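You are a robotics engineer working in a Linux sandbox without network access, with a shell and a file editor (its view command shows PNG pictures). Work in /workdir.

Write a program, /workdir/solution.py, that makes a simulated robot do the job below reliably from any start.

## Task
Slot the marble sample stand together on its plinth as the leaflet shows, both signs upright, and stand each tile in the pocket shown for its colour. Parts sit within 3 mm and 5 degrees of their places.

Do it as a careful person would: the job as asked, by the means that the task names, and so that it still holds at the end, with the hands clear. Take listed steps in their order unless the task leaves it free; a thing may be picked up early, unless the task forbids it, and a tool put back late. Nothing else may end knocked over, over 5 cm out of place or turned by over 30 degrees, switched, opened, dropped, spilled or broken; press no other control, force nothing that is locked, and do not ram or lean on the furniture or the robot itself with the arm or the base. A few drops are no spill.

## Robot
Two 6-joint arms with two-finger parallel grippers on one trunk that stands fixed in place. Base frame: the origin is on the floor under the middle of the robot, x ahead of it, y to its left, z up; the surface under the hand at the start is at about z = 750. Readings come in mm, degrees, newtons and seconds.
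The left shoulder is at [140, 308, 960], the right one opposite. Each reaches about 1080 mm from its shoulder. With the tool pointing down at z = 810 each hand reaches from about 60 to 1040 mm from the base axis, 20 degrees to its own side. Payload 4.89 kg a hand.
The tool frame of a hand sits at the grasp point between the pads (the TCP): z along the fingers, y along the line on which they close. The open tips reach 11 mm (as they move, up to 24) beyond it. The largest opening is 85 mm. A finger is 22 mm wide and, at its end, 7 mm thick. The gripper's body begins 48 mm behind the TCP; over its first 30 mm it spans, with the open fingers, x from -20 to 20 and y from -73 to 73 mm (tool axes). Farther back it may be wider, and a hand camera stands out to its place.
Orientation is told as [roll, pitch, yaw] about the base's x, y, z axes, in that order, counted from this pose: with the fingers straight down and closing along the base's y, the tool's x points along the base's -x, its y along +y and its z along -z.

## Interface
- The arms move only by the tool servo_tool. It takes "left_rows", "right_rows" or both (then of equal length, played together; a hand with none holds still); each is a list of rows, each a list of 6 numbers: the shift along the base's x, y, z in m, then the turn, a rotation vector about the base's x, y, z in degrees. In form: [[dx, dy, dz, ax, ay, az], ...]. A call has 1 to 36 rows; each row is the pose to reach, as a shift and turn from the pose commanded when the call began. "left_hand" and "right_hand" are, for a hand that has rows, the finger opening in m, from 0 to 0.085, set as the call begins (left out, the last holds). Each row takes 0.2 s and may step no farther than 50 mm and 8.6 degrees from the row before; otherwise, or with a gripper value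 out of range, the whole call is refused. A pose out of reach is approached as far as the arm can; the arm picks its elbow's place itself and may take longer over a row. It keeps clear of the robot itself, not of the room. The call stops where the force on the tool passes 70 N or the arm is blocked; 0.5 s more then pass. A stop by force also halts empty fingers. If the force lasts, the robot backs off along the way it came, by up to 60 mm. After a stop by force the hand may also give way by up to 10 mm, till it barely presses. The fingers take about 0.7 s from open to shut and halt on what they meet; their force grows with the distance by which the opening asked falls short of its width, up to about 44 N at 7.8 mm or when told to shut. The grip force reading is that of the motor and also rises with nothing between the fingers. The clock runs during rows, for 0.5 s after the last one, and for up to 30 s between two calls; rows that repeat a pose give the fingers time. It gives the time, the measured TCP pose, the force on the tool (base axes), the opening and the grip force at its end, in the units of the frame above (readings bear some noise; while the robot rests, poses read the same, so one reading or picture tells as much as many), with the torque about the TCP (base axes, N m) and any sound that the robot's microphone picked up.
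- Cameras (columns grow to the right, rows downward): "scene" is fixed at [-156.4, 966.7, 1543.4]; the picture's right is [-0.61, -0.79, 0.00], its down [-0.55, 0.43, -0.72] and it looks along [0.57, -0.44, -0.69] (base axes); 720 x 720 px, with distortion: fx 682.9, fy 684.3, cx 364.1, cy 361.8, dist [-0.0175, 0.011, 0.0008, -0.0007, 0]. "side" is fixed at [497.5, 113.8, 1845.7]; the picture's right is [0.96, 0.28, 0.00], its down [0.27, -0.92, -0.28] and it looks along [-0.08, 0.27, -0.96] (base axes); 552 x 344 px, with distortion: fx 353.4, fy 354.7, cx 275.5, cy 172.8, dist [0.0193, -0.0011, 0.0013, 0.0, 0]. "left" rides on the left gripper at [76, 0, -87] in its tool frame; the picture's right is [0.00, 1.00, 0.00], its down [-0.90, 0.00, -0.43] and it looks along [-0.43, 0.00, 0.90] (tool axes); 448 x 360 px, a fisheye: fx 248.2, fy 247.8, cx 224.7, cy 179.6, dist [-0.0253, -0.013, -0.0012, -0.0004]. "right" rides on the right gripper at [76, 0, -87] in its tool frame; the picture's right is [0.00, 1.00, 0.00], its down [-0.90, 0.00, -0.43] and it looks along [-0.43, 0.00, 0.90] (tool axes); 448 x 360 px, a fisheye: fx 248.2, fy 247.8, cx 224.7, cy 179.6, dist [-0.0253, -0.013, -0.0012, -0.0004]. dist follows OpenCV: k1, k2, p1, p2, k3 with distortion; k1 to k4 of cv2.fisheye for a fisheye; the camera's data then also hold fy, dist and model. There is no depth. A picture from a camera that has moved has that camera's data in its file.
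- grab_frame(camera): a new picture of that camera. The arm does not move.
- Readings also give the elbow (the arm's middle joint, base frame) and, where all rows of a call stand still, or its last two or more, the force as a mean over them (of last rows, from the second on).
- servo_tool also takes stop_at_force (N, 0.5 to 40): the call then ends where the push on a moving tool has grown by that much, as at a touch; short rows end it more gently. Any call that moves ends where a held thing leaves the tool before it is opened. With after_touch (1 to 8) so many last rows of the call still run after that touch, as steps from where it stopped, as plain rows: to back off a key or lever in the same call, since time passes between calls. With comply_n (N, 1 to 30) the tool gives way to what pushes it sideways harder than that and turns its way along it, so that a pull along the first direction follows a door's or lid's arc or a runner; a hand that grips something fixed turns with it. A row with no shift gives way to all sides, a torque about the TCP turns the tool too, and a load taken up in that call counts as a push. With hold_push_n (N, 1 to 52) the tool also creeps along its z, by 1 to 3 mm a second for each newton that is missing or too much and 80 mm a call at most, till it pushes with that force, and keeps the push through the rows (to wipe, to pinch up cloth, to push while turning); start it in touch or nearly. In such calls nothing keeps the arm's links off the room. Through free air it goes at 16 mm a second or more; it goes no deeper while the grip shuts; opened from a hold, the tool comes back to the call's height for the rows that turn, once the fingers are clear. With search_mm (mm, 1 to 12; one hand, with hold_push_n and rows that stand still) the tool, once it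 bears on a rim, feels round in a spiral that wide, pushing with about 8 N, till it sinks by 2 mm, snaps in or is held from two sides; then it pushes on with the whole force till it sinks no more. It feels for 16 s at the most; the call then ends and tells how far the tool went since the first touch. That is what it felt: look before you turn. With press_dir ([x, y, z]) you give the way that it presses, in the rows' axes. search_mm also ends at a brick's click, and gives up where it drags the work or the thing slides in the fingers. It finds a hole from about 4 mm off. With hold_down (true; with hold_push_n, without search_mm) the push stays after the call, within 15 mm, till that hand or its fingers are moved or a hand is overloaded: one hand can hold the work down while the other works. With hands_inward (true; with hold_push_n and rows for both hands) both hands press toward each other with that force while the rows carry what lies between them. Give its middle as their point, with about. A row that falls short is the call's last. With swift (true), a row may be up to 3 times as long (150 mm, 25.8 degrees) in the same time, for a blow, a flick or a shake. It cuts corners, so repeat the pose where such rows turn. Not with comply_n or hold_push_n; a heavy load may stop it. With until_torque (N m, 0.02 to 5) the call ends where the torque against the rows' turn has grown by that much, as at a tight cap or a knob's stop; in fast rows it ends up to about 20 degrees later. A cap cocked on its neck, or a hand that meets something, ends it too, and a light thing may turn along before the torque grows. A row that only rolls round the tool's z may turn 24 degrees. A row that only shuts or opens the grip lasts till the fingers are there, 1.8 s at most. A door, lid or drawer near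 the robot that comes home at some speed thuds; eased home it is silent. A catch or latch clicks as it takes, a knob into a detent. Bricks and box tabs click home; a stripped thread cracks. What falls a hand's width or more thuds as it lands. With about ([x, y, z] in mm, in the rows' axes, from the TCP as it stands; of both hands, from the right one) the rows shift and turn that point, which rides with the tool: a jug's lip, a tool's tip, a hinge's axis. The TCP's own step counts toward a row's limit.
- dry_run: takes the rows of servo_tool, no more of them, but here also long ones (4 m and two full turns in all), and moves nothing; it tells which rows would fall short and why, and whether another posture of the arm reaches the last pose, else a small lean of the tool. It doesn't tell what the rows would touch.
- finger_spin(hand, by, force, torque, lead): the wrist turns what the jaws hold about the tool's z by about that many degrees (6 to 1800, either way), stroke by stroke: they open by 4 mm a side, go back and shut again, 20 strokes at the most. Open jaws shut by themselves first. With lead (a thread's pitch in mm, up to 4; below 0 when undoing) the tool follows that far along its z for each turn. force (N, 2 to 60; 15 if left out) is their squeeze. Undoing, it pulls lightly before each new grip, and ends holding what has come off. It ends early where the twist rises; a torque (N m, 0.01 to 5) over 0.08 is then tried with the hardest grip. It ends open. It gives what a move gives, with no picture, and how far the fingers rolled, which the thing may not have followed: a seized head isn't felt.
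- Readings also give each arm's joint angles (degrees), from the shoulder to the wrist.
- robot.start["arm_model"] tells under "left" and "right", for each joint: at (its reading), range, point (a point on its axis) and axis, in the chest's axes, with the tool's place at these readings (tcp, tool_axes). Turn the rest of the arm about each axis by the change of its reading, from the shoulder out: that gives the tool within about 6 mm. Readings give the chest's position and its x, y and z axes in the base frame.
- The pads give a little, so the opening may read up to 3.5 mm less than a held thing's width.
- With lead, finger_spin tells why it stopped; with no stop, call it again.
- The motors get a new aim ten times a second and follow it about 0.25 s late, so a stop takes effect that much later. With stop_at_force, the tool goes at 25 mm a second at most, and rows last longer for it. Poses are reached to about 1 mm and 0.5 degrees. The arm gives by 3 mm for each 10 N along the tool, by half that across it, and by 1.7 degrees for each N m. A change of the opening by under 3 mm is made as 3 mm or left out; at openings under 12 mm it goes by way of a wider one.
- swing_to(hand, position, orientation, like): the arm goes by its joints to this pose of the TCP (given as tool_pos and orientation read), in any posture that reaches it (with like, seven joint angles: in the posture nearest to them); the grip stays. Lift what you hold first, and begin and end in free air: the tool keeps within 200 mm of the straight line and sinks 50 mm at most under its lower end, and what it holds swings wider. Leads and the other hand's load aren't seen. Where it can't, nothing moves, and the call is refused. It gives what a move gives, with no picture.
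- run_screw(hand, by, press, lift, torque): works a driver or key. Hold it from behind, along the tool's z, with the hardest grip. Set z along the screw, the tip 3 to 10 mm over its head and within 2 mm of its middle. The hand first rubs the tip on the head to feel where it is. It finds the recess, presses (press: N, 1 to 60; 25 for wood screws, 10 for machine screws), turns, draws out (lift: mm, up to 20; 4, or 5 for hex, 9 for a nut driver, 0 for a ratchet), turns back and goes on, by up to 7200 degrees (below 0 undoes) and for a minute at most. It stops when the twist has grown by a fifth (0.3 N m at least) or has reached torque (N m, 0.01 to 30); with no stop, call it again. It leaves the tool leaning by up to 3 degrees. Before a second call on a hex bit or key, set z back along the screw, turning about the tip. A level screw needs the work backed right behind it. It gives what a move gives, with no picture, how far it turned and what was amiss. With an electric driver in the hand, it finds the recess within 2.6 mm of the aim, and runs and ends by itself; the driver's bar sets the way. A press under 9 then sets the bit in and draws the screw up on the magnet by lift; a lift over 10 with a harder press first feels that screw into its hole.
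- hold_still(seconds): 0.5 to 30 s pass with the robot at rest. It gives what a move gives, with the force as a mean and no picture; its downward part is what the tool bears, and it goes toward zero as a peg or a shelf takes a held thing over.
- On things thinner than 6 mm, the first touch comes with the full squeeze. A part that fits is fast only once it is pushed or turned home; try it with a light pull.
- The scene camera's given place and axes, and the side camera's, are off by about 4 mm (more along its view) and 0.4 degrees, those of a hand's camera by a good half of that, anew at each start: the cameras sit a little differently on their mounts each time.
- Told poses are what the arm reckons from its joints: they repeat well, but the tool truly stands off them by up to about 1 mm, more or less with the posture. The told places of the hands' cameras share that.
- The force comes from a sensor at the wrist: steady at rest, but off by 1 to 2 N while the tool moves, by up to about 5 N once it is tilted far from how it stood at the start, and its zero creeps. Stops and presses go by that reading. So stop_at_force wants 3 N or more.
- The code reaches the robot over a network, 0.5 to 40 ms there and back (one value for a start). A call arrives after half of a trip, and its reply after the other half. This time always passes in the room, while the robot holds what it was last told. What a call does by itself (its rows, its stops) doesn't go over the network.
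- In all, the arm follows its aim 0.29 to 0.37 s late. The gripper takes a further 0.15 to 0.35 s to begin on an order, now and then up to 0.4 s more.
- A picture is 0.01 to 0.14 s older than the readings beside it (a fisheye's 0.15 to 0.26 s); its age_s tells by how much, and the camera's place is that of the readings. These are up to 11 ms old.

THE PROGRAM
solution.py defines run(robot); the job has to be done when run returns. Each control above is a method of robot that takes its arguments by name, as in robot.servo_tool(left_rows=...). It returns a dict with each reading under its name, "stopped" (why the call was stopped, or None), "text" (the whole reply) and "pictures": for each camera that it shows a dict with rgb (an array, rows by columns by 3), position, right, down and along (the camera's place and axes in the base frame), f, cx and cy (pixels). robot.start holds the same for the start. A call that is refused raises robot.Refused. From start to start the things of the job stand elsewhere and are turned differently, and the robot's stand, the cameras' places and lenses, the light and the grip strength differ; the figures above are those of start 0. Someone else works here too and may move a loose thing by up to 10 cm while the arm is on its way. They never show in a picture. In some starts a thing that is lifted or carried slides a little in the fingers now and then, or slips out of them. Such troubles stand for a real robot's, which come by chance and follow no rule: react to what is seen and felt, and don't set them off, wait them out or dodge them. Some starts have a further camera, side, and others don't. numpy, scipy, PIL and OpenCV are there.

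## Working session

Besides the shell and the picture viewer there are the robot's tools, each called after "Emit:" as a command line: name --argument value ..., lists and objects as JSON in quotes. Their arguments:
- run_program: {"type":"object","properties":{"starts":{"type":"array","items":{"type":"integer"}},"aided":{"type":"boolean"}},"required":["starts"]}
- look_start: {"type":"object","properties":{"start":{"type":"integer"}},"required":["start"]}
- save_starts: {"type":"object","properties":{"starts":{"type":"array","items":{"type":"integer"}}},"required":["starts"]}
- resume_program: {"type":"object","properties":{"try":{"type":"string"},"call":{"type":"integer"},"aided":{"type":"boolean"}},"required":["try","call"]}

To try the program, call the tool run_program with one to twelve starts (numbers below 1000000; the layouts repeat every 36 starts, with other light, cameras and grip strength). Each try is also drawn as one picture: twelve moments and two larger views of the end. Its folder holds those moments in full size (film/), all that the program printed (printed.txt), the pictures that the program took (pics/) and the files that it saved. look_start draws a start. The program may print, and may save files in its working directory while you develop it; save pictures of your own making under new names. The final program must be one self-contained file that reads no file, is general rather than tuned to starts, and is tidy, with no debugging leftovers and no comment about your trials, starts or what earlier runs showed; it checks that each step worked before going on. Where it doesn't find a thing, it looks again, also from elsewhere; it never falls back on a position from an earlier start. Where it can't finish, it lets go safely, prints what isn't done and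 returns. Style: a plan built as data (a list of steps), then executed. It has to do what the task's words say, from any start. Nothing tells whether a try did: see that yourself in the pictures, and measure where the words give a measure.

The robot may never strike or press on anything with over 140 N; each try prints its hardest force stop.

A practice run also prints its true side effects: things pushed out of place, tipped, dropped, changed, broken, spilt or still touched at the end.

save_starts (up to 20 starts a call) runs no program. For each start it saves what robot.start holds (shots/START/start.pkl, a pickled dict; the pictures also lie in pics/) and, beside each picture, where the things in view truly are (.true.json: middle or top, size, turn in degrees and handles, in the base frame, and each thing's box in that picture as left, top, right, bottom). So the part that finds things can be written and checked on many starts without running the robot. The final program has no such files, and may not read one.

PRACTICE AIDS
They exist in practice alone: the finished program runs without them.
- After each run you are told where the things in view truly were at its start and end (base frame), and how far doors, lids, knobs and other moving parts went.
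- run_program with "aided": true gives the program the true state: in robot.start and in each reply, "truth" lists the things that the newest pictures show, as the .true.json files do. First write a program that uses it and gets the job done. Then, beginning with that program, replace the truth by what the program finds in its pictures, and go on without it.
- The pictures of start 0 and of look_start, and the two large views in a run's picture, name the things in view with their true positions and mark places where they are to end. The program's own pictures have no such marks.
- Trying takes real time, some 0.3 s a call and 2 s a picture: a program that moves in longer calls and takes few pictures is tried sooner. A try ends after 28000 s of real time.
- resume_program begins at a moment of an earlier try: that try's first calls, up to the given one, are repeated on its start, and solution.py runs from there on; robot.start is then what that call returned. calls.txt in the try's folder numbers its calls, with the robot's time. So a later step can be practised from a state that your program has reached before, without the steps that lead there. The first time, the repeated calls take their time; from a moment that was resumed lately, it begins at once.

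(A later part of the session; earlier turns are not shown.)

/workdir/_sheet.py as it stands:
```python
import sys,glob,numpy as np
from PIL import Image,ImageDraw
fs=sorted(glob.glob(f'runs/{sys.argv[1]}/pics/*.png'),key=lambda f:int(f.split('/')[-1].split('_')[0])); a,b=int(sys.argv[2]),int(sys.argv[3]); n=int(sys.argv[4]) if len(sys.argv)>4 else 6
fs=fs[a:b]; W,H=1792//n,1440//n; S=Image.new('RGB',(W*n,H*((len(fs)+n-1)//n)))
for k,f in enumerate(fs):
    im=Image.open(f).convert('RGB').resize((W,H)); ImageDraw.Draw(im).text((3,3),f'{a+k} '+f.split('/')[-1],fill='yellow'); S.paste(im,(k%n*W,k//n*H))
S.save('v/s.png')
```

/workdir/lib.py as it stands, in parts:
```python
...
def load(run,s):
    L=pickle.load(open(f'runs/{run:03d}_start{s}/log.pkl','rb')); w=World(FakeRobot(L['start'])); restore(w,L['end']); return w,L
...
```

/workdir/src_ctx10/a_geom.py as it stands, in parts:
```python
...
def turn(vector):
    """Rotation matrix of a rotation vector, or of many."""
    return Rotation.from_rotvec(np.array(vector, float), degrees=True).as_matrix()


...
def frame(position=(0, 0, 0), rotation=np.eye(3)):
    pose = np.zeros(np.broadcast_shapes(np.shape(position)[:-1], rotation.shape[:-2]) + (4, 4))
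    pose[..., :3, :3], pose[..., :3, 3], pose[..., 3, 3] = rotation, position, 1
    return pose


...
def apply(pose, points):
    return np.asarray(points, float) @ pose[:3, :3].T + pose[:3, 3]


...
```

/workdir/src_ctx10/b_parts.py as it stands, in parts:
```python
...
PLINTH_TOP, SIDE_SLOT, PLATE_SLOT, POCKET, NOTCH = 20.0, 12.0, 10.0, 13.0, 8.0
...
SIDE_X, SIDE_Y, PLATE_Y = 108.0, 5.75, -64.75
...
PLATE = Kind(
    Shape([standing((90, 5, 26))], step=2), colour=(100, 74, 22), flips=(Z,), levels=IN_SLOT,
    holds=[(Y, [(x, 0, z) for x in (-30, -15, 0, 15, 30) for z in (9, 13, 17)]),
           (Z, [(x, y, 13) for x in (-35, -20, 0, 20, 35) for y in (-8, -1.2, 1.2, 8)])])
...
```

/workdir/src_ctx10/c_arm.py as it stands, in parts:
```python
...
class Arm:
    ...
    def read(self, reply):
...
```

Emit:
run_program --starts '[60,61,62,63,64,65,66,67,68,69]'

```text
start 60: the program ran to its end; ended at 767 s after 394 calls; force stops 0; side effects: none; picture: runs/035_start60/film.png
truly, at the start (base frame, mm): slate plinth middle [754.0, 60.0, 760.0], turned 132.0 degrees; stepped side middle [1046.0, 334.0, 829.0], turned -128.0 degrees; stepped side middle [520.0, -196.0, 829.0], turned -130.0 degrees; sample rail middle [864.0, 378.0, 774.0], turned 56.0 degrees; white marble tile middle [659.0, -85.0, 784.0], turned -130.0 degrees; pink marble tile middle [954.0, 304.0, 784.0], turned -128.0 degrees; yellow marble tile middle [552.0, -119.0, 784.0], turned -130.0 degrees; sample rail middle [887.0, 330.0, 774.0], turned -128.0 degrees; red marble tile middle [951.0, 186.0, 784.0], turned -128.0 degrees; green marble tile middle [567.0, -8.0, 784.0], turned -130.0 degrees; blue marble tile middle [1009.0, 261.0, 784.0], turned -128.0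 degrees; sample rail middle [440.0, -14.0, 774.0], turned -102.0 degrees; orange marble tile middle [598.0, -158.0, 784.0], turned -130.0 degrees; purple marble tile middle [613.0, -46.0, 784.0], turned -130.0 degrees; black marble tile middle [895.0, 229.0, 784.0], turned -128.0 degrees; header sign middle [661.0, -184.0, 779.0], turned -130.0 degrees
truly, at the end (base frame, mm): slate plinth middle [754.0, 60.0, 760.0], turned 132.0 degrees; stepped side middle [676.0, 135.0, 833.0], turned 132.0 degrees; stepped side middle [822.0, -24.0, 833.0], turned 132.0 degrees; sample rail middle [755.0, 61.0, 811.0], turned 132.0 degrees; white marble tile middle [826.0, 36.0, 816.0], turned 133.0 degrees; pink marble tile middle [782.0, 85.0, 816.0], turned -48.0 degrees; yellow marble tile middle [737.0, 134.0, 816.0], turned 132.0 degrees; sample rail middle [728.0, 37.0, 835.0], turned -48.0 degrees; red marble tile middle [799.0, 12.0, 840.0], turned 132.0 degrees; green marble tile middle [756.0, 61.0, 840.0], turned 132.0 degrees; blue marble tile middle [711.0, 109.0, 840.0], turned 132.0 degrees; sample rail middle [782.0, 85.0, 787.0], turned -48.0 degrees; orange marble tile middle [773.0, -11.0, 864.0], turned 132.0 degrees; purple marble tile middle [728.0, 37.0, 864.0], turned 132.0 degrees; black marble tile middle [684.0, 86.0, 864.0], turned 133.0 degrees; header sign middle [710.0, 20.0, 911.0], turned -48.0 degrees
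the brass plate: the brass plate does not go in
The stand is complete.

start 61: the program ran to its end; ended at 670 s after 362 calls; force stops 0; side effects: none; picture: runs/035_start61/film.png
truly, at the start (base frame, mm): slate plinth middle [440.0, 543.0, 760.0], turned -82.0 degrees; stepped side middle [470.0, 936.0, 829.0], turned -90.0 degrees; stepped side middle [461.0, 151.0, 829.0], turned -91.0 degrees; sample rail middle [291.0, 834.0, 774.0], turned -90.0 degrees; white marble tile middle [499.0, 326.0, 784.0], turned -91.0 degrees; pink marble tile middle [416.0, 855.0, 784.0], turned -90.0 degrees; yellow marble tile middle [437.0, 231.0, 784.0], turned -91.0 degrees; sample rail middle [348.0, 835.0, 774.0], turned -90.0 degrees; red marble tile middle [487.0, 761.0, 784.0], turned -90.0 degrees; green marble tile middle [379.0, 327.0, 784.0], turned -91.0 degrees; blue marble tile middle [486.0, 856.0, 784.0], turned -90.0 degrees; sample rail middle [300.0, 152.0, 774.0], turned -77.0 degrees; orange marble tile middle [497.0, 231.0, 784.0], turned -91.0 degrees; purple marble tile middle [439.0, 326.0, 784.0], turned -91.0 degrees; black marble tile middle [417.0, 760.0, 784.0], turned -90.0 degrees; header sign middle [563.0, 250.0, 779.0], turned -91.0 degrees
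truly, at the end (base frame, mm): slate plinth middle [440.0, 544.0, 760.0], turned -82.0 degrees; stepped side middle [461.0, 438.0, 833.0], turned -82.0 degrees; stepped side middle [432.0, 652.0, 833.0], turned -82.0 degrees; sample rail middle [474.0, 549.0, 835.0], turned -82.0 degrees; white marble tile middle [394.0, 604.0, 816.0], turned -82.0 degrees; pink marble tile middle [403.0, 539.0, 816.0], turned -82.0 degrees; yellow marble tile middle [412.0, 474.0, 816.0], turned -82.0 degrees; sample rail middle [403.0, 539.0, 787.0], turned -82.0 degrees; red marble tile middle [430.0, 610.0, 840.0], turned 98.0 degrees; green marble tile middle [439.0, 544.0, 840.0], turned -82.0 degrees; blue marble tile middle [448.0, 479.0, 840.0], turned 98.0 degrees; sample rail middle [438.0, 544.0, 811.0], turned 98.0 degrees; orange marble tile middle [465.0, 614.0, 864.0], turned -82.0 degrees; purple marble tile middle [474.0, 549.0, 864.0], turned -82.0 degrees; black marble tile middle [483.0, 484.0, 864.0], turned 98.0 degrees; header sign middle [499.0, 552.0, 911.0], turned 98.0 degrees
The stand is complete.

start 62: the program ran to its end; ended at 723 s after 412 calls; force stops 0; side effects: none; picture: runs/035_start62/film.png
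truly, at the start (base frame, mm): slate plinth middle [502.0, 494.0, 760.0], turned 83.0 degrees; stepped side middle [539.0, 899.0, 829.0], turned -86.0 degrees; stepped side middle [503.0, 104.0, 829.0], turned -90.0 degrees; sample rail middle [366.0, 787.0, 774.0], turned -86.0 degrees; white marble tile middle [537.0, 280.0, 784.0], turned -90.0 degrees; pink marble tile middle [489.0, 816.0, 784.0], turned -86.0 degrees; yellow marble tile middle [477.0, 184.0, 784.0], turned -90.0 degrees; sample rail middle [423.0, 791.0, 774.0], turned -86.0 degrees; red marble tile middle [566.0, 726.0, 784.0], turned -86.0 degrees; green marble tile middle [417.0, 279.0, 784.0], turned -90.0 degrees; blue marble tile middle [559.0, 820.0, 784.0], turned -86.0 degrees; sample rail middle [338.0, 248.0, 774.0], turned -100.0 degrees; orange marble tile middle [537.0, 185.0, 784.0], turned -90.0 degrees; purple marble tile middle [477.0, 279.0, 784.0], turned -90.0 degrees; black marble tile middle [496.0, 721.0, 784.0], turned -86.0 degrees; header sign middle [602.0, 205.0, 779.0], turned -90.0 degrees
truly, at the end (base frame, mm): slate plinth middle [502.0, 494.0, 760.0], turned 83.0 degrees; stepped side middle [509.0, 602.0, 833.0], turned 83.0 degrees; stepped side middle [483.0, 388.0, 833.0], turned 83.0 degrees; sample rail middle [540.0, 490.0, 787.0], turned 83.0 degrees; white marble tile middle [532.0, 424.0, 816.0], turned -97.0 degrees; pink marble tile middle [539.0, 490.0, 816.0], turned -97.0 degrees; yellow marble tile middle [548.0, 555.0, 816.0], turned 83.0 degrees; sample rail middle [504.0, 494.0, 811.0], turned -97.0 degrees; red marble tile middle [496.0, 428.0, 840.0], turned -97.0 degrees; green marble tile middle [504.0, 493.0, 840.0], turned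 83.0 degrees; blue marble tile middle [511.0, 559.0, 840.0], turned -97.0 degrees; sample rail middle [468.0, 498.0, 835.0], turned -97.0 degrees; orange marble tile middle [460.0, 433.0, 864.0], turned 84.0 degrees; purple marble tile middle [468.0, 498.0, 864.0], turned 83.0 degrees; black marble tile middle [476.0, 564.0, 864.0], turned -97.0 degrees; header sign middle [443.0, 502.0, 911.0], turned 83.0 degrees
the black tile: the black tile has slid, or its place has moved
the green tile: the green tile has slid, or its place has moved
the white tile: the left arm was stopped: stopped in row 7 (left hand): the held thing left the tool; the commanded pose is now the measured one
the yellow tile: the yellow tile has slid, or its place has moved
The stand is complete.

start 63: the program ran to its end; ended at 799 s after 419 calls; force stops 0; side effects: none; picture: runs/035_start63/film.png
truly, at the start (base frame, mm): slate plinth middle [445.0, 603.0, 760.0], turned 0.0 degrees; stepped side middle [493.0, 946.0, 829.0], turned -88.0 degrees; stepped side middle [441.0, 162.0, 829.0], turned -91.0 degrees; sample rail middle [256.0, 742.0, 761.0], turned 91.0 degrees; white marble tile middle [478.0, 337.0, 784.0], turned -91.0 degrees; pink marble tile middle [441.0, 864.0, 784.0], turned -88.0 degrees; yellow marble tile middle [417.0, 242.0, 784.0], turned -91.0 degrees; sample rail middle [363.0, 837.0, 774.0], turned -88.0 degrees; red marble tile middle [514.0, 772.0, 784.0], turned -88.0 degrees; green marble tile middle [358.0, 338.0, 784.0], turned -91.0 degrees; blue marble tile middle [511.0, 867.0, 784.0], turned -88.0 degrees; sample rail middle [297.0, 264.0, 774.0], turned -91.0 degrees; orange marble tile middle [477.0, 242.0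, 784.0], turned -91.0 degrees; purple marble tile middle [418.0, 337.0, 784.0], turned -91.0 degrees; black marble tile middle [444.0, 769.0, 784.0], turned -88.0 degrees; header sign middle [542.0, 261.0, 779.0], turned -91.0 degrees
truly, at the end (base frame, mm): slate plinth middle [445.0, 603.0, 760.0], turned 0.0 degrees; stepped side middle [337.0, 610.0, 833.0], turned 0.0 degrees; stepped side middle [553.0, 609.0, 833.0], turned 0.0 degrees; sample rail middle [445.0, 637.0, 835.0], turned 180.0 degrees; white marble tile middle [380.0, 566.0, 816.0], turned 0.0 degrees; pink marble tile middle [446.0, 565.0, 816.0], turned 0.0 degrees; yellow marble tile middle [511.0, 565.0, 816.0], turned 0.0 degrees; sample rail middle [446.0, 565.0, 787.0], turned 0.0 degrees; red marble tile middle [380.0, 601.0, 840.0], turned 179.0 degrees; green marble tile middle [446.0, 601.0, 840.0], turned 0.0 degrees; blue marble tile middle [512.0, 601.0, 840.0], turned 180.0 degrees; sample rail middle [446.0, 601.0, 811.0], turned 0.0 degrees; orange marble tile middle [379.0, 638.0, 864.0], turned 0.0 degrees; purple marble tile middle [445.0, 638.0, 864.0], turned 0.0 degrees; black marble tile middle [511.0, 637.0, 864.0], turned 180.0 degrees; header sign middle [445.0, 662.0, 911.0], turned 0.0 degrees
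the header sign: the header sign has slid, or its place has moved
the purple tile: the left arm was stopped: stopped in row 10 (left hand): the held thing left the tool; the commanded pose is now the measured one
The stand is complete.

start 64: the program ran to its end; ended at 980 s after 513 calls; force stops 0; side effects: none; picture: runs/035_start64/film.png
truly, at the start (base frame, mm): slate plinth middle [574.0, 442.0, 760.0], turned 85.0 degrees; stepped side middle [568.0, 835.0, 829.0], turned -97.0 degrees; stepped side middle [566.0, 42.0, 829.0], turned -85.0 degrees; sample rail middle [378.0, 757.0, 774.0], turned -97.0 degrees; white marble tile middle [585.0, 219.0, 784.0], turned -85.0 degrees; pink marble tile middle [504.0, 762.0, 784.0], turned -97.0 degrees; yellow marble tile middle [534.0, 119.0, 784.0], turned -85.0 degrees; sample rail middle [434.0, 750.0, 774.0], turned -97.0 degrees; red marble tile middle [562.0, 660.0, 784.0], turned -97.0 degrees; green marble tile middle [465.0, 208.0, 784.0], turned -85.0 degrees; blue marble tile middle [574.0, 754.0, 784.0], turned -97.0 degrees; sample rail middle [413.0, 128.0, 774.0], turned -85.0 degrees; orange marble tile middle [594.0, 125.0, 784.0], turned -85.0 degrees; purple marble tile middle [525.0, 214.0, 784.0], turned -85.0 degrees; black marble tile middle [493.0, 668.0, 784.0], turned -97.0 degrees; header sign middle [657.0, 151.0, 779.0], turned -85.0 degrees
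truly, at the end (base frame, mm): slate plinth middle [574.0, 442.0, 760.0], turned 85.0 degrees; stepped side middle [578.0, 551.0, 833.0], turned 85.0 degrees; stepped side middle [558.0, 336.0, 833.0], turned 85.0 degrees; sample rail middle [541.0, 446.0, 835.0], turned -95.0 degrees; white marble tile middle [606.0, 373.0, 816.0], turned -95.0 degrees; pink marble tile middle [613.0, 438.0, 816.0], turned -96.0 degrees; yellow marble tile middle [618.0, 504.0, 816.0], turned -95.0 degrees; sample rail middle [577.0, 443.0, 811.0], turned 84.0 degrees; red marble tile middle [571.0, 377.0, 840.0], turned -96.0 degrees; green marble tile middle [577.0, 443.0, 840.0], turned 84.0 degrees; blue marble tile middle [583.0, 508.0, 840.0], turned -96.0 degrees; sample rail middle [612.0, 439.0, 787.0], turned 85.0 degrees; orange marble tile middle [535.0, 381.0, 864.0], turned 85.0 degrees; purple marble tile middle [541.0, 446.0, 864.0], turned 84.0 degrees; black marble tile middle [547.0, 511.0, 864.0], turned -95.0 degrees; header sign middle [516.0, 448.0, 911.0], turned 85.0 degrees
the brass plate: the left arm was stopped: stopped in row 6 (left hand): the held thing left the tool; the commanded pose is now the measured one
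the brass plate: the left arm was stopped: stopped in row 3 (left hand): the held thing left the tool; the commanded pose is now the measured one
the brass plate: no way is found to take the brass plate
the brass plate: no way is found to take the brass plate
the white tile: the left arm was stopped: stopped in row 5 (left hand): the held thing left the tool; the commanded pose is now the measured one
the yellow tile: the yellow tile has slid, or its place has moved
The stand is complete.

start 65: the program ran to its end; ended at 678 s after 383 calls; force stops 0; side effects: none; picture: runs/035_start65/film.png
truly, at the start (base frame, mm): slate plinth middle [579.0, 449.0, 760.0], turned 57.0 degrees; stepped side middle [579.0, 847.0, 829.0], turned -92.0 degrees; stepped side middle [546.0, 41.0, 829.0], turned -86.0 degrees; sample rail middle [396.0, 754.0, 774.0], turned -92.0 degrees; white marble tile middle [570.0, 218.0, 784.0], turned -86.0 degrees; pink marble tile middle [522.0, 769.0, 784.0], turned -92.0 degrees; yellow marble tile middle [516.0, 119.0, 784.0], turned -86.0 degrees; sample rail middle [453.0, 751.0, 774.0], turned -92.0 degrees; red marble tile middle [588.0, 672.0, 784.0], turned -92.0 degrees; green marble tile middle [451.0, 210.0, 784.0], turned -86.0 degrees; blue marble tile middle [591.0, 766.0, 784.0], turned -92.0 degrees; sample rail middle [379.0, 80.0, 774.0], turned -68.0 degrees; orange marble tile middle [576.0, 123.0, 784.0], turned -86.0 degrees; purple marble tile middle [511.0, 214.0, 784.0], turned -86.0 degrees; black marble tile middle [518.0, 674.0, 784.0], turned -92.0 degrees; header sign middle [640.0, 147.0, 779.0], turned -86.0 degrees
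truly, at the end (base frame, mm): slate plinth middle [579.0, 449.0, 760.0], turned 57.0 degrees; stepped side middle [514.0, 363.0, 833.0], turned 57.0 degrees; stepped side middle [633.0, 543.0, 833.0], turned 57.0 degrees; sample rail middle [580.0, 449.0, 811.0], turned 57.0 degrees; white marble tile middle [574.0, 374.0, 816.0], turned 56.0 degrees; pink marble tile middle [610.0, 428.0, 816.0], turned -123.0 degrees; yellow marble tile middle [646.0, 483.0, 816.0], turned 56.0 degrees; sample rail middle [550.0, 468.0, 835.0], turned 57.0 degrees; red marble tile middle [544.0, 394.0, 840.0], turned -123.0 degrees; green marble tile middle [580.0, 448.0, 840.0], turned 56.0 degrees; blue marble tile middle [616.0, 503.0, 840.0], turned -124.0 degrees; sample rail middle [610.0, 428.0, 787.0], turned -123.0 degrees; orange marble tile middle [514.0, 413.0, 864.0], turned 57.0 degrees; purple marble tile middle [550.0, 468.0, 864.0], turned 57.0 degrees; black marble tile middle [586.0, 523.0, 864.0], turned -124.0 degrees; header sign middle [529.0, 482.0, 911.0], turned 57.0 degrees
the right side: the side has slid, or its place has moved
the middle rail: the rail has slid, or its place has moved
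the purple tile: the left arm was stopped: stopped in row 4 (left hand): the held thing left the tool; the commanded pose is now the measured one
the blue tile: the blue tile has slid, or its place has moved
The stand is complete.

start 66: the program ran to its end; ended at 839 s after 431 calls; force stops 0; side effects: none; picture: runs/035_start66/film.png
truly, at the start (base frame, mm): slate plinth middle [759.0, -67.0, 760.0], turned 52.0 degrees; stepped side middle [1048.0, 213.0, 829.0], turned -140.0 degrees; stepped side middle [457.0, -318.0, 829.0], turned -136.0 degrees; sample rail middle [809.0, 236.0, 774.0], turned 41.0 degrees; white marble tile middle [607.0, -222.0, 784.0], turned -136.0 degrees; pink marble tile middle [951.0, 204.0, 784.0], turned -140.0 degrees; yellow marble tile middle [497.0, -244.0, 784.0], turned -136.0 degrees; sample rail middle [892.0, 243.0, 774.0], turned -140.0 degrees; red marble tile middle [923.0, 89.0, 784.0], turned -140.0 degrees; green marble tile middle [524.0, -135.0, 784.0], turned -136.0 degrees; blue marble tile middle [996.0, 150.0, 784.0], turned -140.0 degrees; sample rail middle [398.0, -129.0, 774.0], turned -140.0 degrees; orange marble tile middle [539.0, -288.0, 784.0], turned -136.0 degrees; purple marble tile middle [566.0, -178.0, 784.0], turned -136.0 degrees; black marble tile middle [878.0, 143.0, 784.0], turned -140.0 degrees; header sign middle [598.0, -320.0, 779.0], turned -136.0 degrees
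truly, at the end (base frame, mm): slate plinth middle [759.0, -67.0, 760.0], turned 52.0 degrees; stepped side middle [820.0, 22.0, 833.0], turned 52.0 degrees; stepped side middle [687.0, -148.0, 833.0], turned 52.0 degrees; sample rail middle [732.0, -46.0, 835.0], turned -128.0 degrees; white marble tile middle [748.0, -142.0, 816.0], turned -128.0 degrees; pink marble tile middle [789.0, -90.0, 816.0], turned -128.0 degrees; yellow marble tile middle [830.0, -38.0, 816.0], turned 52.0 degrees; sample rail middle [760.0, -68.0, 811.0], turned 52.0 degrees; red marble tile middle [720.0, -120.0, 840.0], turned -128.0 degrees; green marble tile middle [760.0, -68.0, 840.0], turned 52.0 degrees; blue marble tile middle [801.0, -16.0, 840.0], turned 52.0 degrees; sample rail middle [789.0, -90.0, 787.0], turned -128.0 degrees; orange marble tile middle [692.0, -98.0, 864.0], turned -128.0 degrees; purple marble tile middle [732.0, -46.0, 864.0], turned 53.0 degrees; black marble tile middle [773.0, 6.0, 864.0], turned 52.0 degrees; header sign middle [712.0, -30.0, 911.0], turned 52.0 degrees
The stand is complete.

start 67: the program ran to its end; ended at 651 s after 358 calls; force stops 0; side effects: none; picture: runs/035_start67/film.png
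truly, at the start (base frame, mm): slate plinth middle [499.0, 482.0, 760.0], turned -91.0 degrees; stepped side middle [543.0, 894.0, 829.0], turned -101.0 degrees; stepped side middle [508.0, 105.0, 829.0], turned -90.0 degrees; sample rail middle [347.0, 831.0, 774.0], turned -101.0 degrees; white marble tile middle [543.0, 280.0, 784.0], turned -90.0 degrees; pink marble tile middle [474.0, 827.0, 784.0], turned -101.0 degrees; yellow marble tile middle [483.0, 185.0, 784.0], turned -90.0 degrees; sample rail middle [403.0, 820.0, 774.0], turned -101.0 degrees; red marble tile middle [524.0, 720.0, 784.0], turned -101.0 degrees; green marble tile middle [423.0, 280.0, 784.0], turned -90.0 degrees; blue marble tile middle [542.0, 813.0, 784.0], turned -101.0 degrees; sample rail middle [337.0, 145.0, 774.0], turned -113.0 degrees; orange marble tile middle [543.0, 185.0, 784.0], turned -90.0 degrees; purple marble tile middle [483.0, 280.0, 784.0], turned -90.0 degrees; black marble tile middle [455.0, 733.0, 784.0], turned -101.0 degrees; header sign middle [608.0, 205.0, 779.0], turned -90.0 degrees
truly, at the end (base frame, mm): slate plinth middle [500.0, 482.0, 760.0], turned -91.0 degrees; stepped side middle [507.0, 590.0, 833.0], turned -90.0 degrees; stepped side middle [505.0, 374.0, 833.0], turned -91.0 degrees; sample rail middle [498.0, 482.0, 811.0], turned 89.0 degrees; white marble tile middle [463.0, 549.0, 816.0], turned -90.0 degrees; pink marble tile middle [462.0, 483.0, 816.0], turned 89.0 degrees; yellow marble tile middle [461.0, 417.0, 816.0], turned -91.0 degrees; sample rail middle [534.0, 482.0, 835.0], turned 90.0 degrees; red marble tile middle [498.0, 549.0, 840.0], turned -91.0 degrees; green marble tile middle [498.0, 483.0, 840.0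], turned -91.0 degrees; blue marble tile middle [497.0, 417.0, 840.0], turned -91.0 degrees; sample rail middle [462.0, 483.0, 787.0], turned 89.0 degrees; orange marble tile middle [534.0, 548.0, 864.0], turned -90.0 degrees; purple marble tile middle [534.0, 482.0, 864.0], turned -90.0 degrees; black marble tile middle [533.0, 416.0, 864.0], turned 89.0 degrees; header sign middle [558.0, 482.0, 911.0], turned 89.0 degrees
the purple tile: the purple tile has slid, or its place has moved
The stand is complete.

start 68: the program ran to its end; ended at 671 s after 368 calls; force stops 0; side effects: none; picture: runs/035_start68/film.png
truly, at the start (base frame, mm): slate plinth middle [441.0, 452.0, 760.0], turned -84.0 degrees; stepped side middle [466.0, 850.0, 829.0], turned -93.0 degrees; stepped side middle [442.0, 49.0, 829.0], turned -97.0 degrees; sample rail middle [278.0, 827.0, 774.0], turned -91.0 degrees; white marble tile middle [496.0, 218.0, 784.0], turned -97.0 degrees; pink marble tile middle [406.0, 774.0, 784.0], turned -93.0 degrees; yellow marble tile middle [426.0, 131.0, 784.0], turned -97.0 degrees; sample rail middle [337.0, 758.0, 774.0], turned -93.0 degrees; red marble tile middle [471.0, 675.0, 784.0], turned -93.0 degrees; green marble tile middle [377.0, 232.0, 784.0], turned -97.0 degrees; blue marble tile middle [476.0, 770.0, 784.0], turned -93.0 degrees; sample rail middle [309.0, 164.0, 774.0], turned -97.0 degrees; orange marble tile middle [486.0, 124.0, 784.0], turned -97.0 degrees; purple marble tile middle [437.0, 225.0, 784.0], turned -97.0 degrees; black marble tile middle [401.0, 679.0, 784.0], turned -93.0 degrees; header sign middle [552.0, 136.0, 779.0], turned -97.0 degrees
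truly, at the end (base frame, mm): slate plinth middle [441.0, 452.0, 760.0], turned -84.0 degrees; stepped side middle [460.0, 345.0, 833.0], turned -84.0 degrees; stepped side middle [436.0, 560.0, 833.0], turned -84.0 degrees; sample rail middle [475.0, 456.0, 835.0], turned 96.0 degrees; white marble tile middle [396.0, 513.0, 816.0], turned -83.0 degrees; pink marble tile middle [403.0, 448.0, 816.0], turned 97.0 degrees; yellow marble tile middle [411.0, 383.0, 816.0], turned -84.0 degrees; sample rail middle [440.0, 452.0, 811.0], turned 96.0 degrees; red marble tile middle [432.0, 517.0, 840.0], turned 97.0 degrees; green marble tile middle [440.0, 452.0, 840.0], turned -84.0 degrees; blue marble tile middle [447.0, 386.0, 840.0], turned 97.0 degrees; sample rail middle [403.0, 448.0, 787.0], turned -84.0 degrees; orange marble tile middle [468.0, 521.0, 864.0], turned -83.0 degrees; purple marble tile middle [475.0, 456.0, 864.0], turned -83.0 degrees; black marble tile middle [483.0, 390.0, 864.0], turned 96.0 degrees; header sign middle [500.0, 459.0, 911.0], turned 96.0 degrees
the orange tile: the orange tile has slid, or its place has moved
the purple tile: the purple tile has slid, or its place has moved
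the red tile: the red tile has slid, or its place has moved
the blue tile: the blue tile has slid, or its place has moved
The stand is complete.

start 69: the program ran to its end; ended at 954 s after 514 calls; force stops 0; side effects: none; picture: runs/035_start69/film.png
truly, at the start (base frame, mm): slate plinth middle [514.0, 494.0, 760.0], turned -87.0 degrees; stepped side middle [548.0, 884.0, 829.0], turned -99.0 degrees; stepped side middle [494.0, 102.0, 829.0], turned -93.0 degrees; sample rail middle [322.0, 760.0, 774.0], turned -103.0 degrees; white marble tile middle [538.0, 275.0, 784.0], turned -93.0 degrees; pink marble tile middle [481.0, 814.0, 784.0], turned -99.0 degrees; yellow marble tile middle [473.0, 183.0, 784.0], turned -93.0 degrees; sample rail middle [410.0, 805.0, 774.0], turned -99.0 degrees; red marble tile middle [534.0, 709.0, 784.0], turned -99.0 degrees; green marble tile middle [418.0, 281.0, 784.0], turned -93.0 degrees; blue marble tile middle [550.0, 803.0, 784.0], turned -99.0 degrees; sample rail middle [331.0, 215.0, 774.0], turned -112.0 degrees; orange marble tile middle [533.0, 180.0, 784.0], turned -93.0 degrees; purple marble tile middle [478.0, 278.0, 784.0], turned -93.0 degrees; black marble tile middle [465.0, 721.0, 784.0], turned -99.0 degrees; header sign middle [599.0, 197.0, 779.0], turned -93.0 degrees
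truly, at the end (base frame, mm): slate plinth middle [514.0, 494.0, 760.0], turned -87.0 degrees; stepped side middle [514.0, 602.0, 833.0], turned -87.0 degrees; stepped side middle [526.0, 386.0, 833.0], turned -87.0 degrees; sample rail middle [512.0, 494.0, 811.0], turned 93.0 degrees; white marble tile middle [473.0, 557.0, 816.0], turned -87.0 degrees; pink marble tile middle [476.0, 492.0, 816.0], turned 93.0 degrees; yellow marble tile middle [480.0, 426.0, 816.0], turned -87.0 degrees; sample rail middle [548.0, 496.0, 835.0], turned 93.0 degrees; red marble tile middle [509.0, 560.0, 840.0], turned -86.0 degrees; green marble tile middle [513.0, 494.0, 840.0], turned -87.0 degrees; blue marble tile middle [516.0, 428.0, 840.0], turned -86.0 degrees; sample rail middle [476.0, 492.0, 787.0], turned 93.0 degrees; orange marble tile middle [544.0, 561.0, 864.0], turned -86.0 degrees; purple marble tile middle [548.0, 496.0, 864.0], turned -86.0 degrees; black marble tile middle [552.0, 430.0, 864.0], turned 93.0 degrees; header sign middle [573.0, 497.0, 911.0], turned -87.0 degrees
the brass plate: the left arm was stopped: stopped in row 9 (left hand): the held thing left the tool; the commanded pose is now the measured one
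the front rail: the left arm was stopped: stopped in row 1 (left hand): the held thing left the tool; the commanded pose is now the measured one
the orange tile: the orange tile has slid, or its place has moved
the purple tile: the left arm was stopped: stopped in row 4 (left hand): the held thing left the tool; the commanded pose is now the measured one
the red tile: the left arm was stopped: stopped in row 14 (left hand): the held thing left the tool; the commanded pose is now the measured one
the red tile: the left arm was stopped: stopped in row 6 (left hand): the held thing left the tool; the commanded pose is now the measured one
the blue tile: the left arm was stopped: stopped in row 4 (left hand): the held thing left the tool; the commanded pose is now the measured one
The stand is complete.
```

```bash
cd /workdir; cmp solution.py /tmp/solution_final_v2.py && cmp solution.py runs/035_start60/solution.py && echo "solution.py is the build that ran"; cat > _fin.py <<'E'
import glob,json,re,numpy as np,cv2
from PIL import Image,ImageDraw
PL={60:(754,60,132),61:(440,544,-82),62:(502,494,83),63:(445,603,0),64:(574,442,85),65:(579,449,57),66:(759,-67,52),67:(500,482,-91),68:(441,452,-84),69:(514,494,-87)}
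def proj(p,P):
    d=P-np.array(p['position']); x,y,z=[d@np.array(p[k]) for k in('right','down','along')]
    r=np.hypot(x,y); a=np.arctan2(r,z); k=p['dist']; b=a*(1+k[0]*a**2+k[1]*a**4+k[2]*a**6+k[3]*a**8)
    return p['cx']+p['f']*b*x/r, p['cy']+p.get('fy',p['f'])*b*y/r
S=Image.new('RGB',(1800,1000))
for n,(s,(x,y,t)) in enumerate(PL.items()):
    fs=sorted(glob.glob(f'runs/035_start{s}/pics/*.png'),key=lambda f:int(f.split('/')[-1].split('_')[0]))[-2:]
    c,sn=np.cos(np.radians(t)),np.sin(np.radians(t)); ex=np.array([c,sn,0]); ey=np.array([-sn,c,0]); ez=np.array([0,0,1.])
    for j,f in enumerate(fs):
        p=json.load(open(f[:-3]+'json')); im=np.array(Image.open(f).convert('RGB'))
        mid=np.array([x,y,850.]); w=mid-np.array(p['position']); D=np.linalg.norm(w); w/=D; r=np.cross(w,ez); r/=np.linalg.norm(r); d=np.cross(w,r)
        u,v=np.meshgrid(np.linspace(-175,175,450),np.linspace(-130,130,333))
        a,b=proj(p,mid+u[...,None]*r+v[...,None]*d)
        o=Image.fromarray(cv2.remap(im,a.astype('f4'),b.astype('f4'),cv2.INTER_CUBIC)); ImageDraw.Draw(o).text((4,4),str(s),fill='red')
        k=(n%5)*2+j
        if k==0: S=Image.new('RGB',(1800,1000))
        S.paste(o,(k%4*450,k//4*333))
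        if k==9: S.save(f'v/fin{n//5}.png')
E
python _fin.py; grep -c "left the tool" runs/035_start6*/printed.txt; grep -c "has slid" runs/035_start6*/printed.txt
```

```text
solution.py is the build that ran
runs/035_start60/printed.txt:0
runs/035_start61/printed.txt:0
runs/035_start62/printed.txt:1
runs/035_start63/printed.txt:1
runs/035_start64/printed.txt:3
runs/035_start65/printed.txt:1
runs/035_start66/printed.txt:0
runs/035_start67/printed.txt:0
runs/035_start68/printed.txt:0
runs/035_start69/printed.txt:6
runs/035_start60/printed.txt:0
runs/035_start61/printed.txt:0
runs/035_start62/printed.txt:3
runs/035_start63/printed.txt:1
runs/035_start64/printed.txt:1
runs/035_start65/printed.txt:3
runs/035_start66/printed.txt:0
runs/035_start67/printed.txt:1
runs/035_start68/printed.txt:4
runs/035_start69/printed.txt:1
```

View /workdir/v/fin0.png

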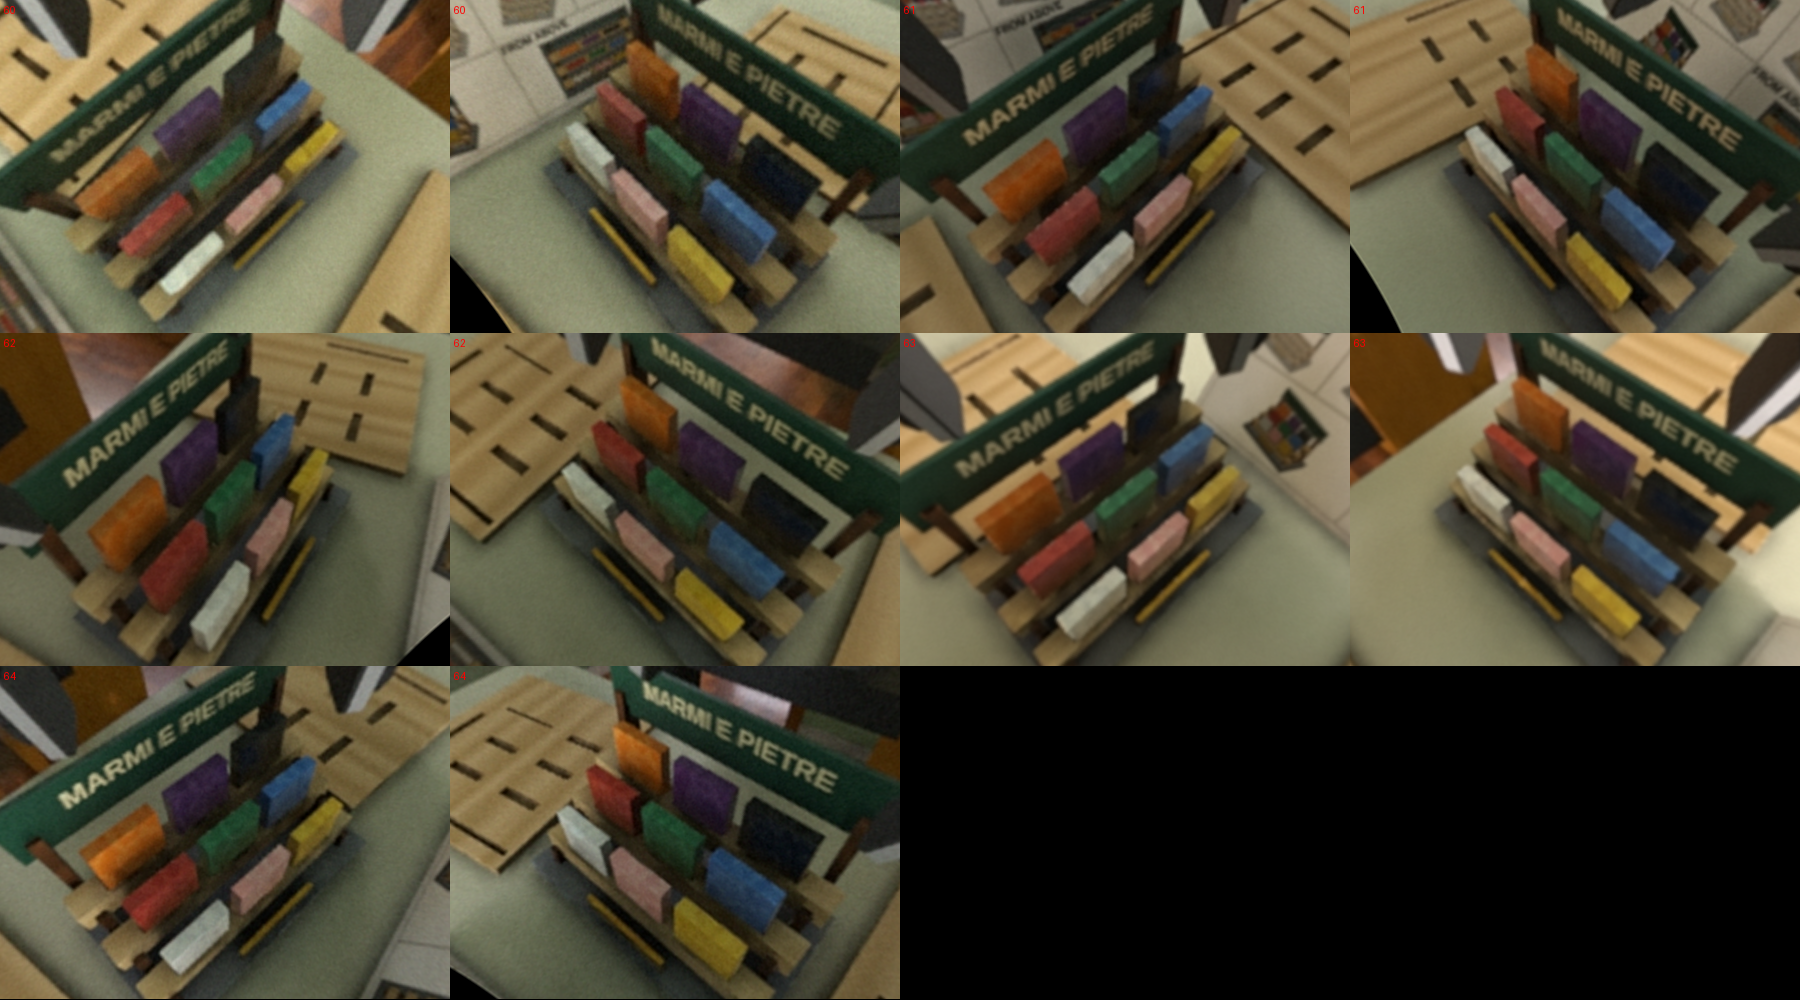

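View /workdir/v/fin1.png

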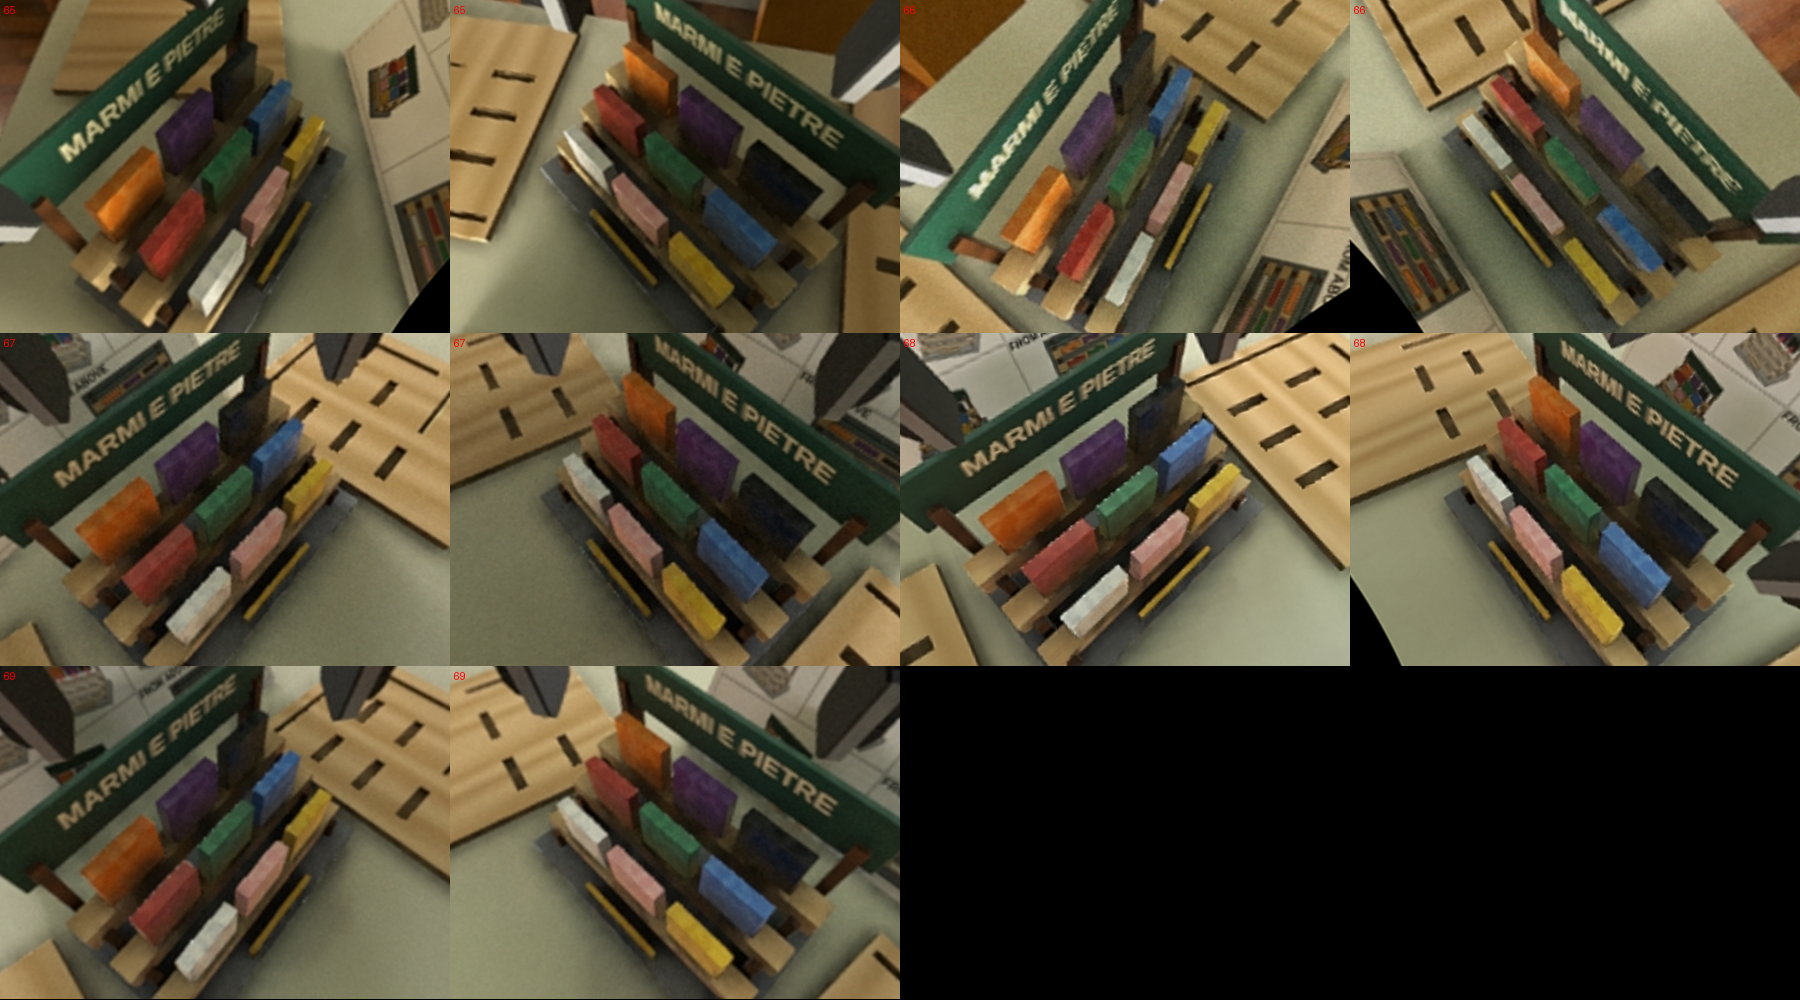

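```bash
cd /workdir; grep -n "^PLATE\|PLATE_Y\|^SEATS\|^FORK\|^SIDE_X\|^POCKET" src/b_parts.py | cut -c1-170; cat > _fin2.py <<'E'
from lib import *
import json
from PIL import Image,ImageDraw
exec(open('_fin.py').read().split("S=Image.new")[0].split('\n',2)[2])
L,T,H=PLATE.shape.size
S=Image.new('RGB',(1760,1300))
for n,(s,(x,y,t)) in enumerate(PL.items()):
    fs=sorted(glob.glob(f'runs/035_start{s}/pics/*.png'),key=lambda f:int(f.split('/')[-1].split('_')[0]))
    pose=frame((x,y,750),turn(t*Z))@frame((0,PLATE_Y,PLINTH_TOP-PLATE_SLOT)); c=apply(pose,(0,0,H/2)); out=[]
    for k,f in enumerate(fs):
        if '/000_' in f: continue
        p=json.load(open(f[:-3]+'json')); e=np.array(p['position'])-c; D=np.linalg.norm(e); face=e@pose[:3,1]/D
        u,v=np.meshgrid(np.linspace(-L/2-6,L/2+6,440),np.linspace(H+3,-3,128)); sg=np.sign(face)
        a,b=proj(p,apply(pose,np.stack([-sg*u,0*u+sg*T/2,v],-1)))
        if a.min()<0 or a.max()>447 or b.min()<0 or b.max()>359 or abs(face)<0.3: continue
        o=cv2.remap(np.array(Image.open(f).convert('RGB')),a.astype('f4'),b.astype('f4'),cv2.INTER_CUBIC)
        m=o[25:85,60:380].reshape(-1,3).astype(float); brass=np.mean((m[:,2]<0.62*m[:,0])&(m[:,1]>0.68*m[:,0]))
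        size=np.hypot(a[0,220]-a[-1,220],b[0,220]-b[-1,220])
        if brass>0.6: out.append((size*brass*min(m.mean(),60),k,o))
    for j,(q,k,o) in enumerate(sorted(out,key=lambda r:-r[0])[:4]):
        o=Image.fromarray(np.clip(o*(150/np.percentile(o[25:85,60:380,0],70)),0,255).astype('u1')); ImageDraw.Draw(o).text((3,3),f'{s} pic {k}/{len(fs)}',fill='red'); S.paste(o,(j*440,n*130))
S.save('v/plates.png')
E
python _fin2.py
```

```text
9:SIDE_X, SIDE_Y, PLATE_Y = 108.0, 5.75, -64.75
10:SEATS = [(-44.0, 24.0), (-8.0, 48.0), (28.0, 72.0)]
11:FORK = (53.5, 136.0)
12:POCKETS_X = (-66.0, 0.0, 66.0)
86:          + [standing((90 + PLAY, 5 + PLAY, PLATE_SLOT), 0, PLATE_Y, PLINTH_TOP - PLATE_SLOT)], rounding=0.12),
88:PLATE = Kind(
```

View /workdir/v/plates.png

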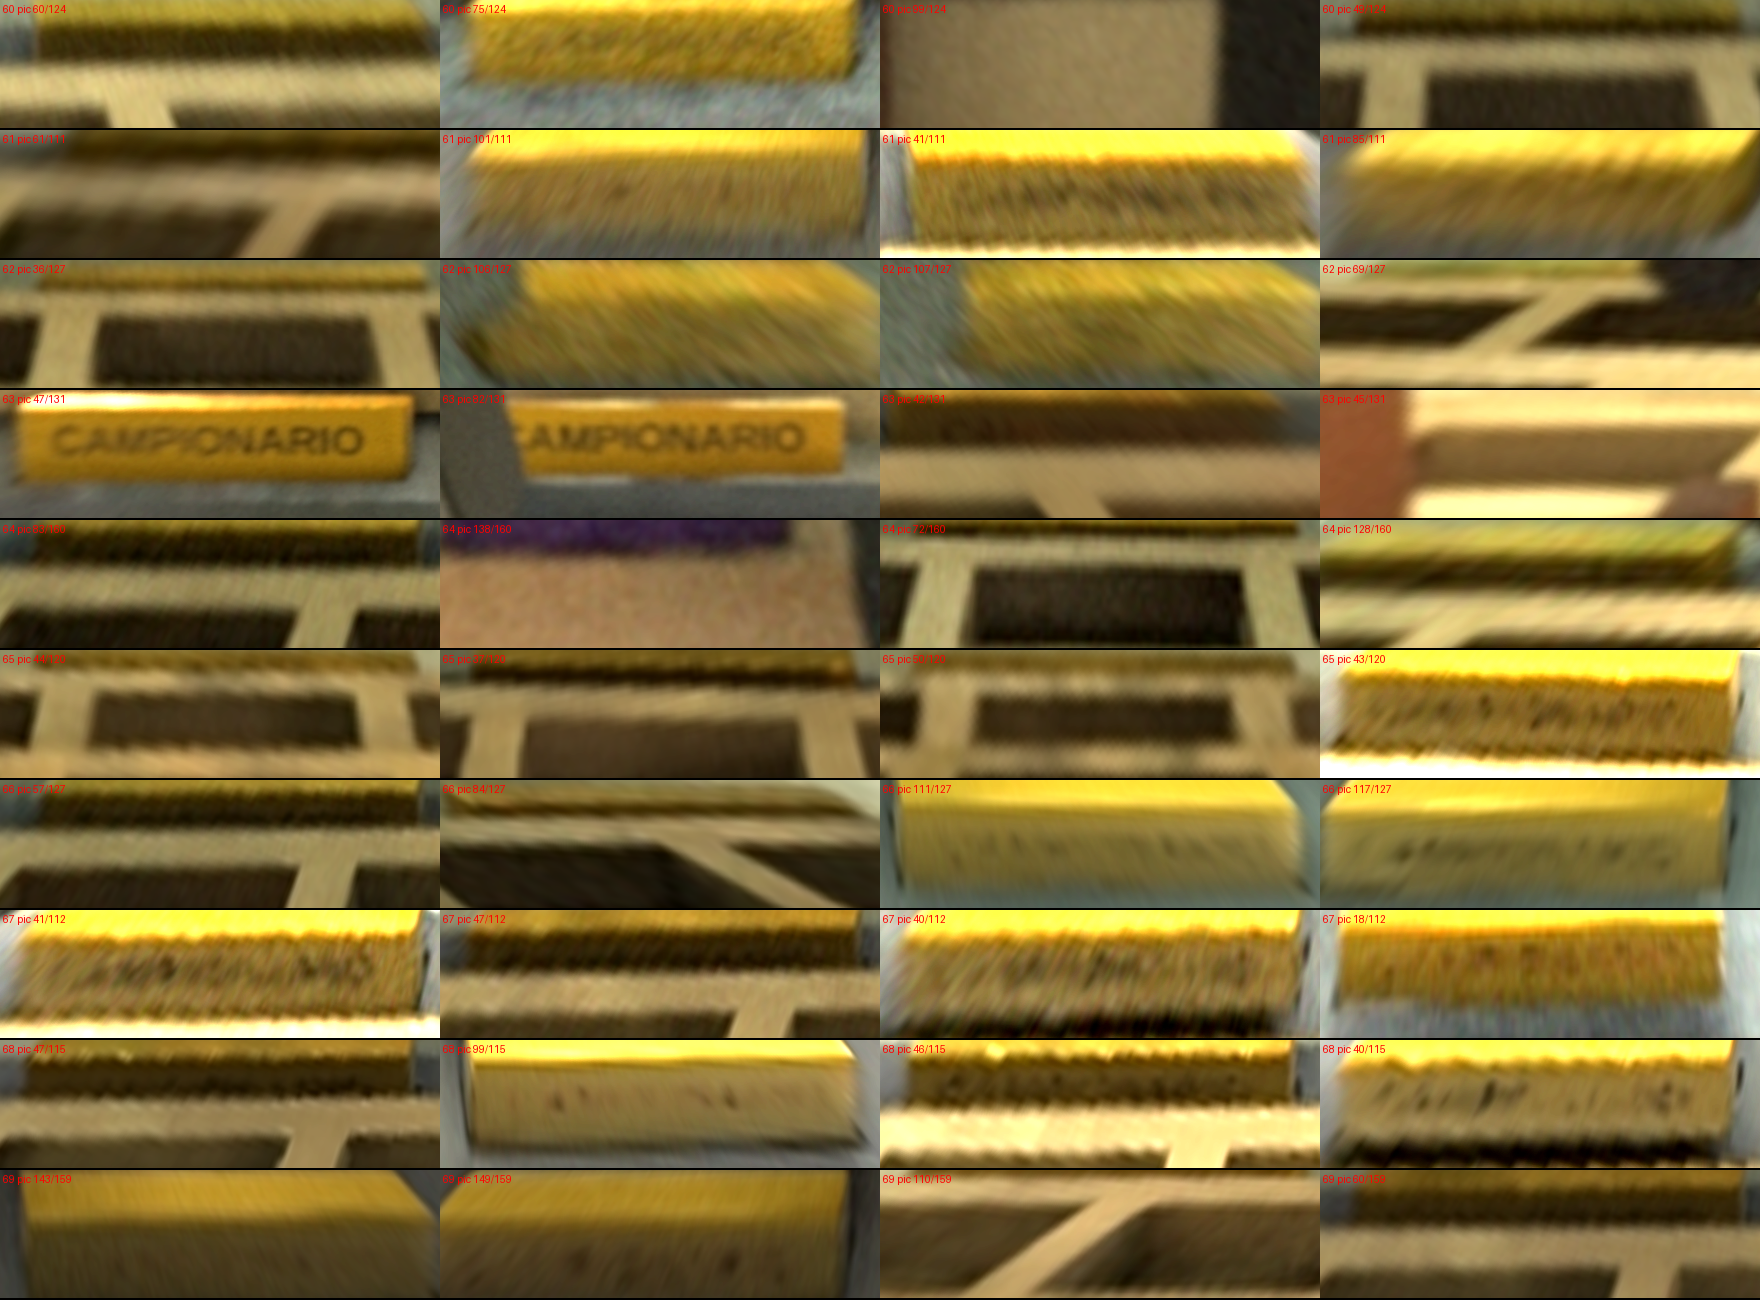

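```bash
cd /workdir; python _sheet.py 035_start64 15 63 8; cp v/s.png v/s1.png; python _sheet.py 035_start69 15 39 6; cp v/s.png v/s2.png
```

```text
(no output)
```

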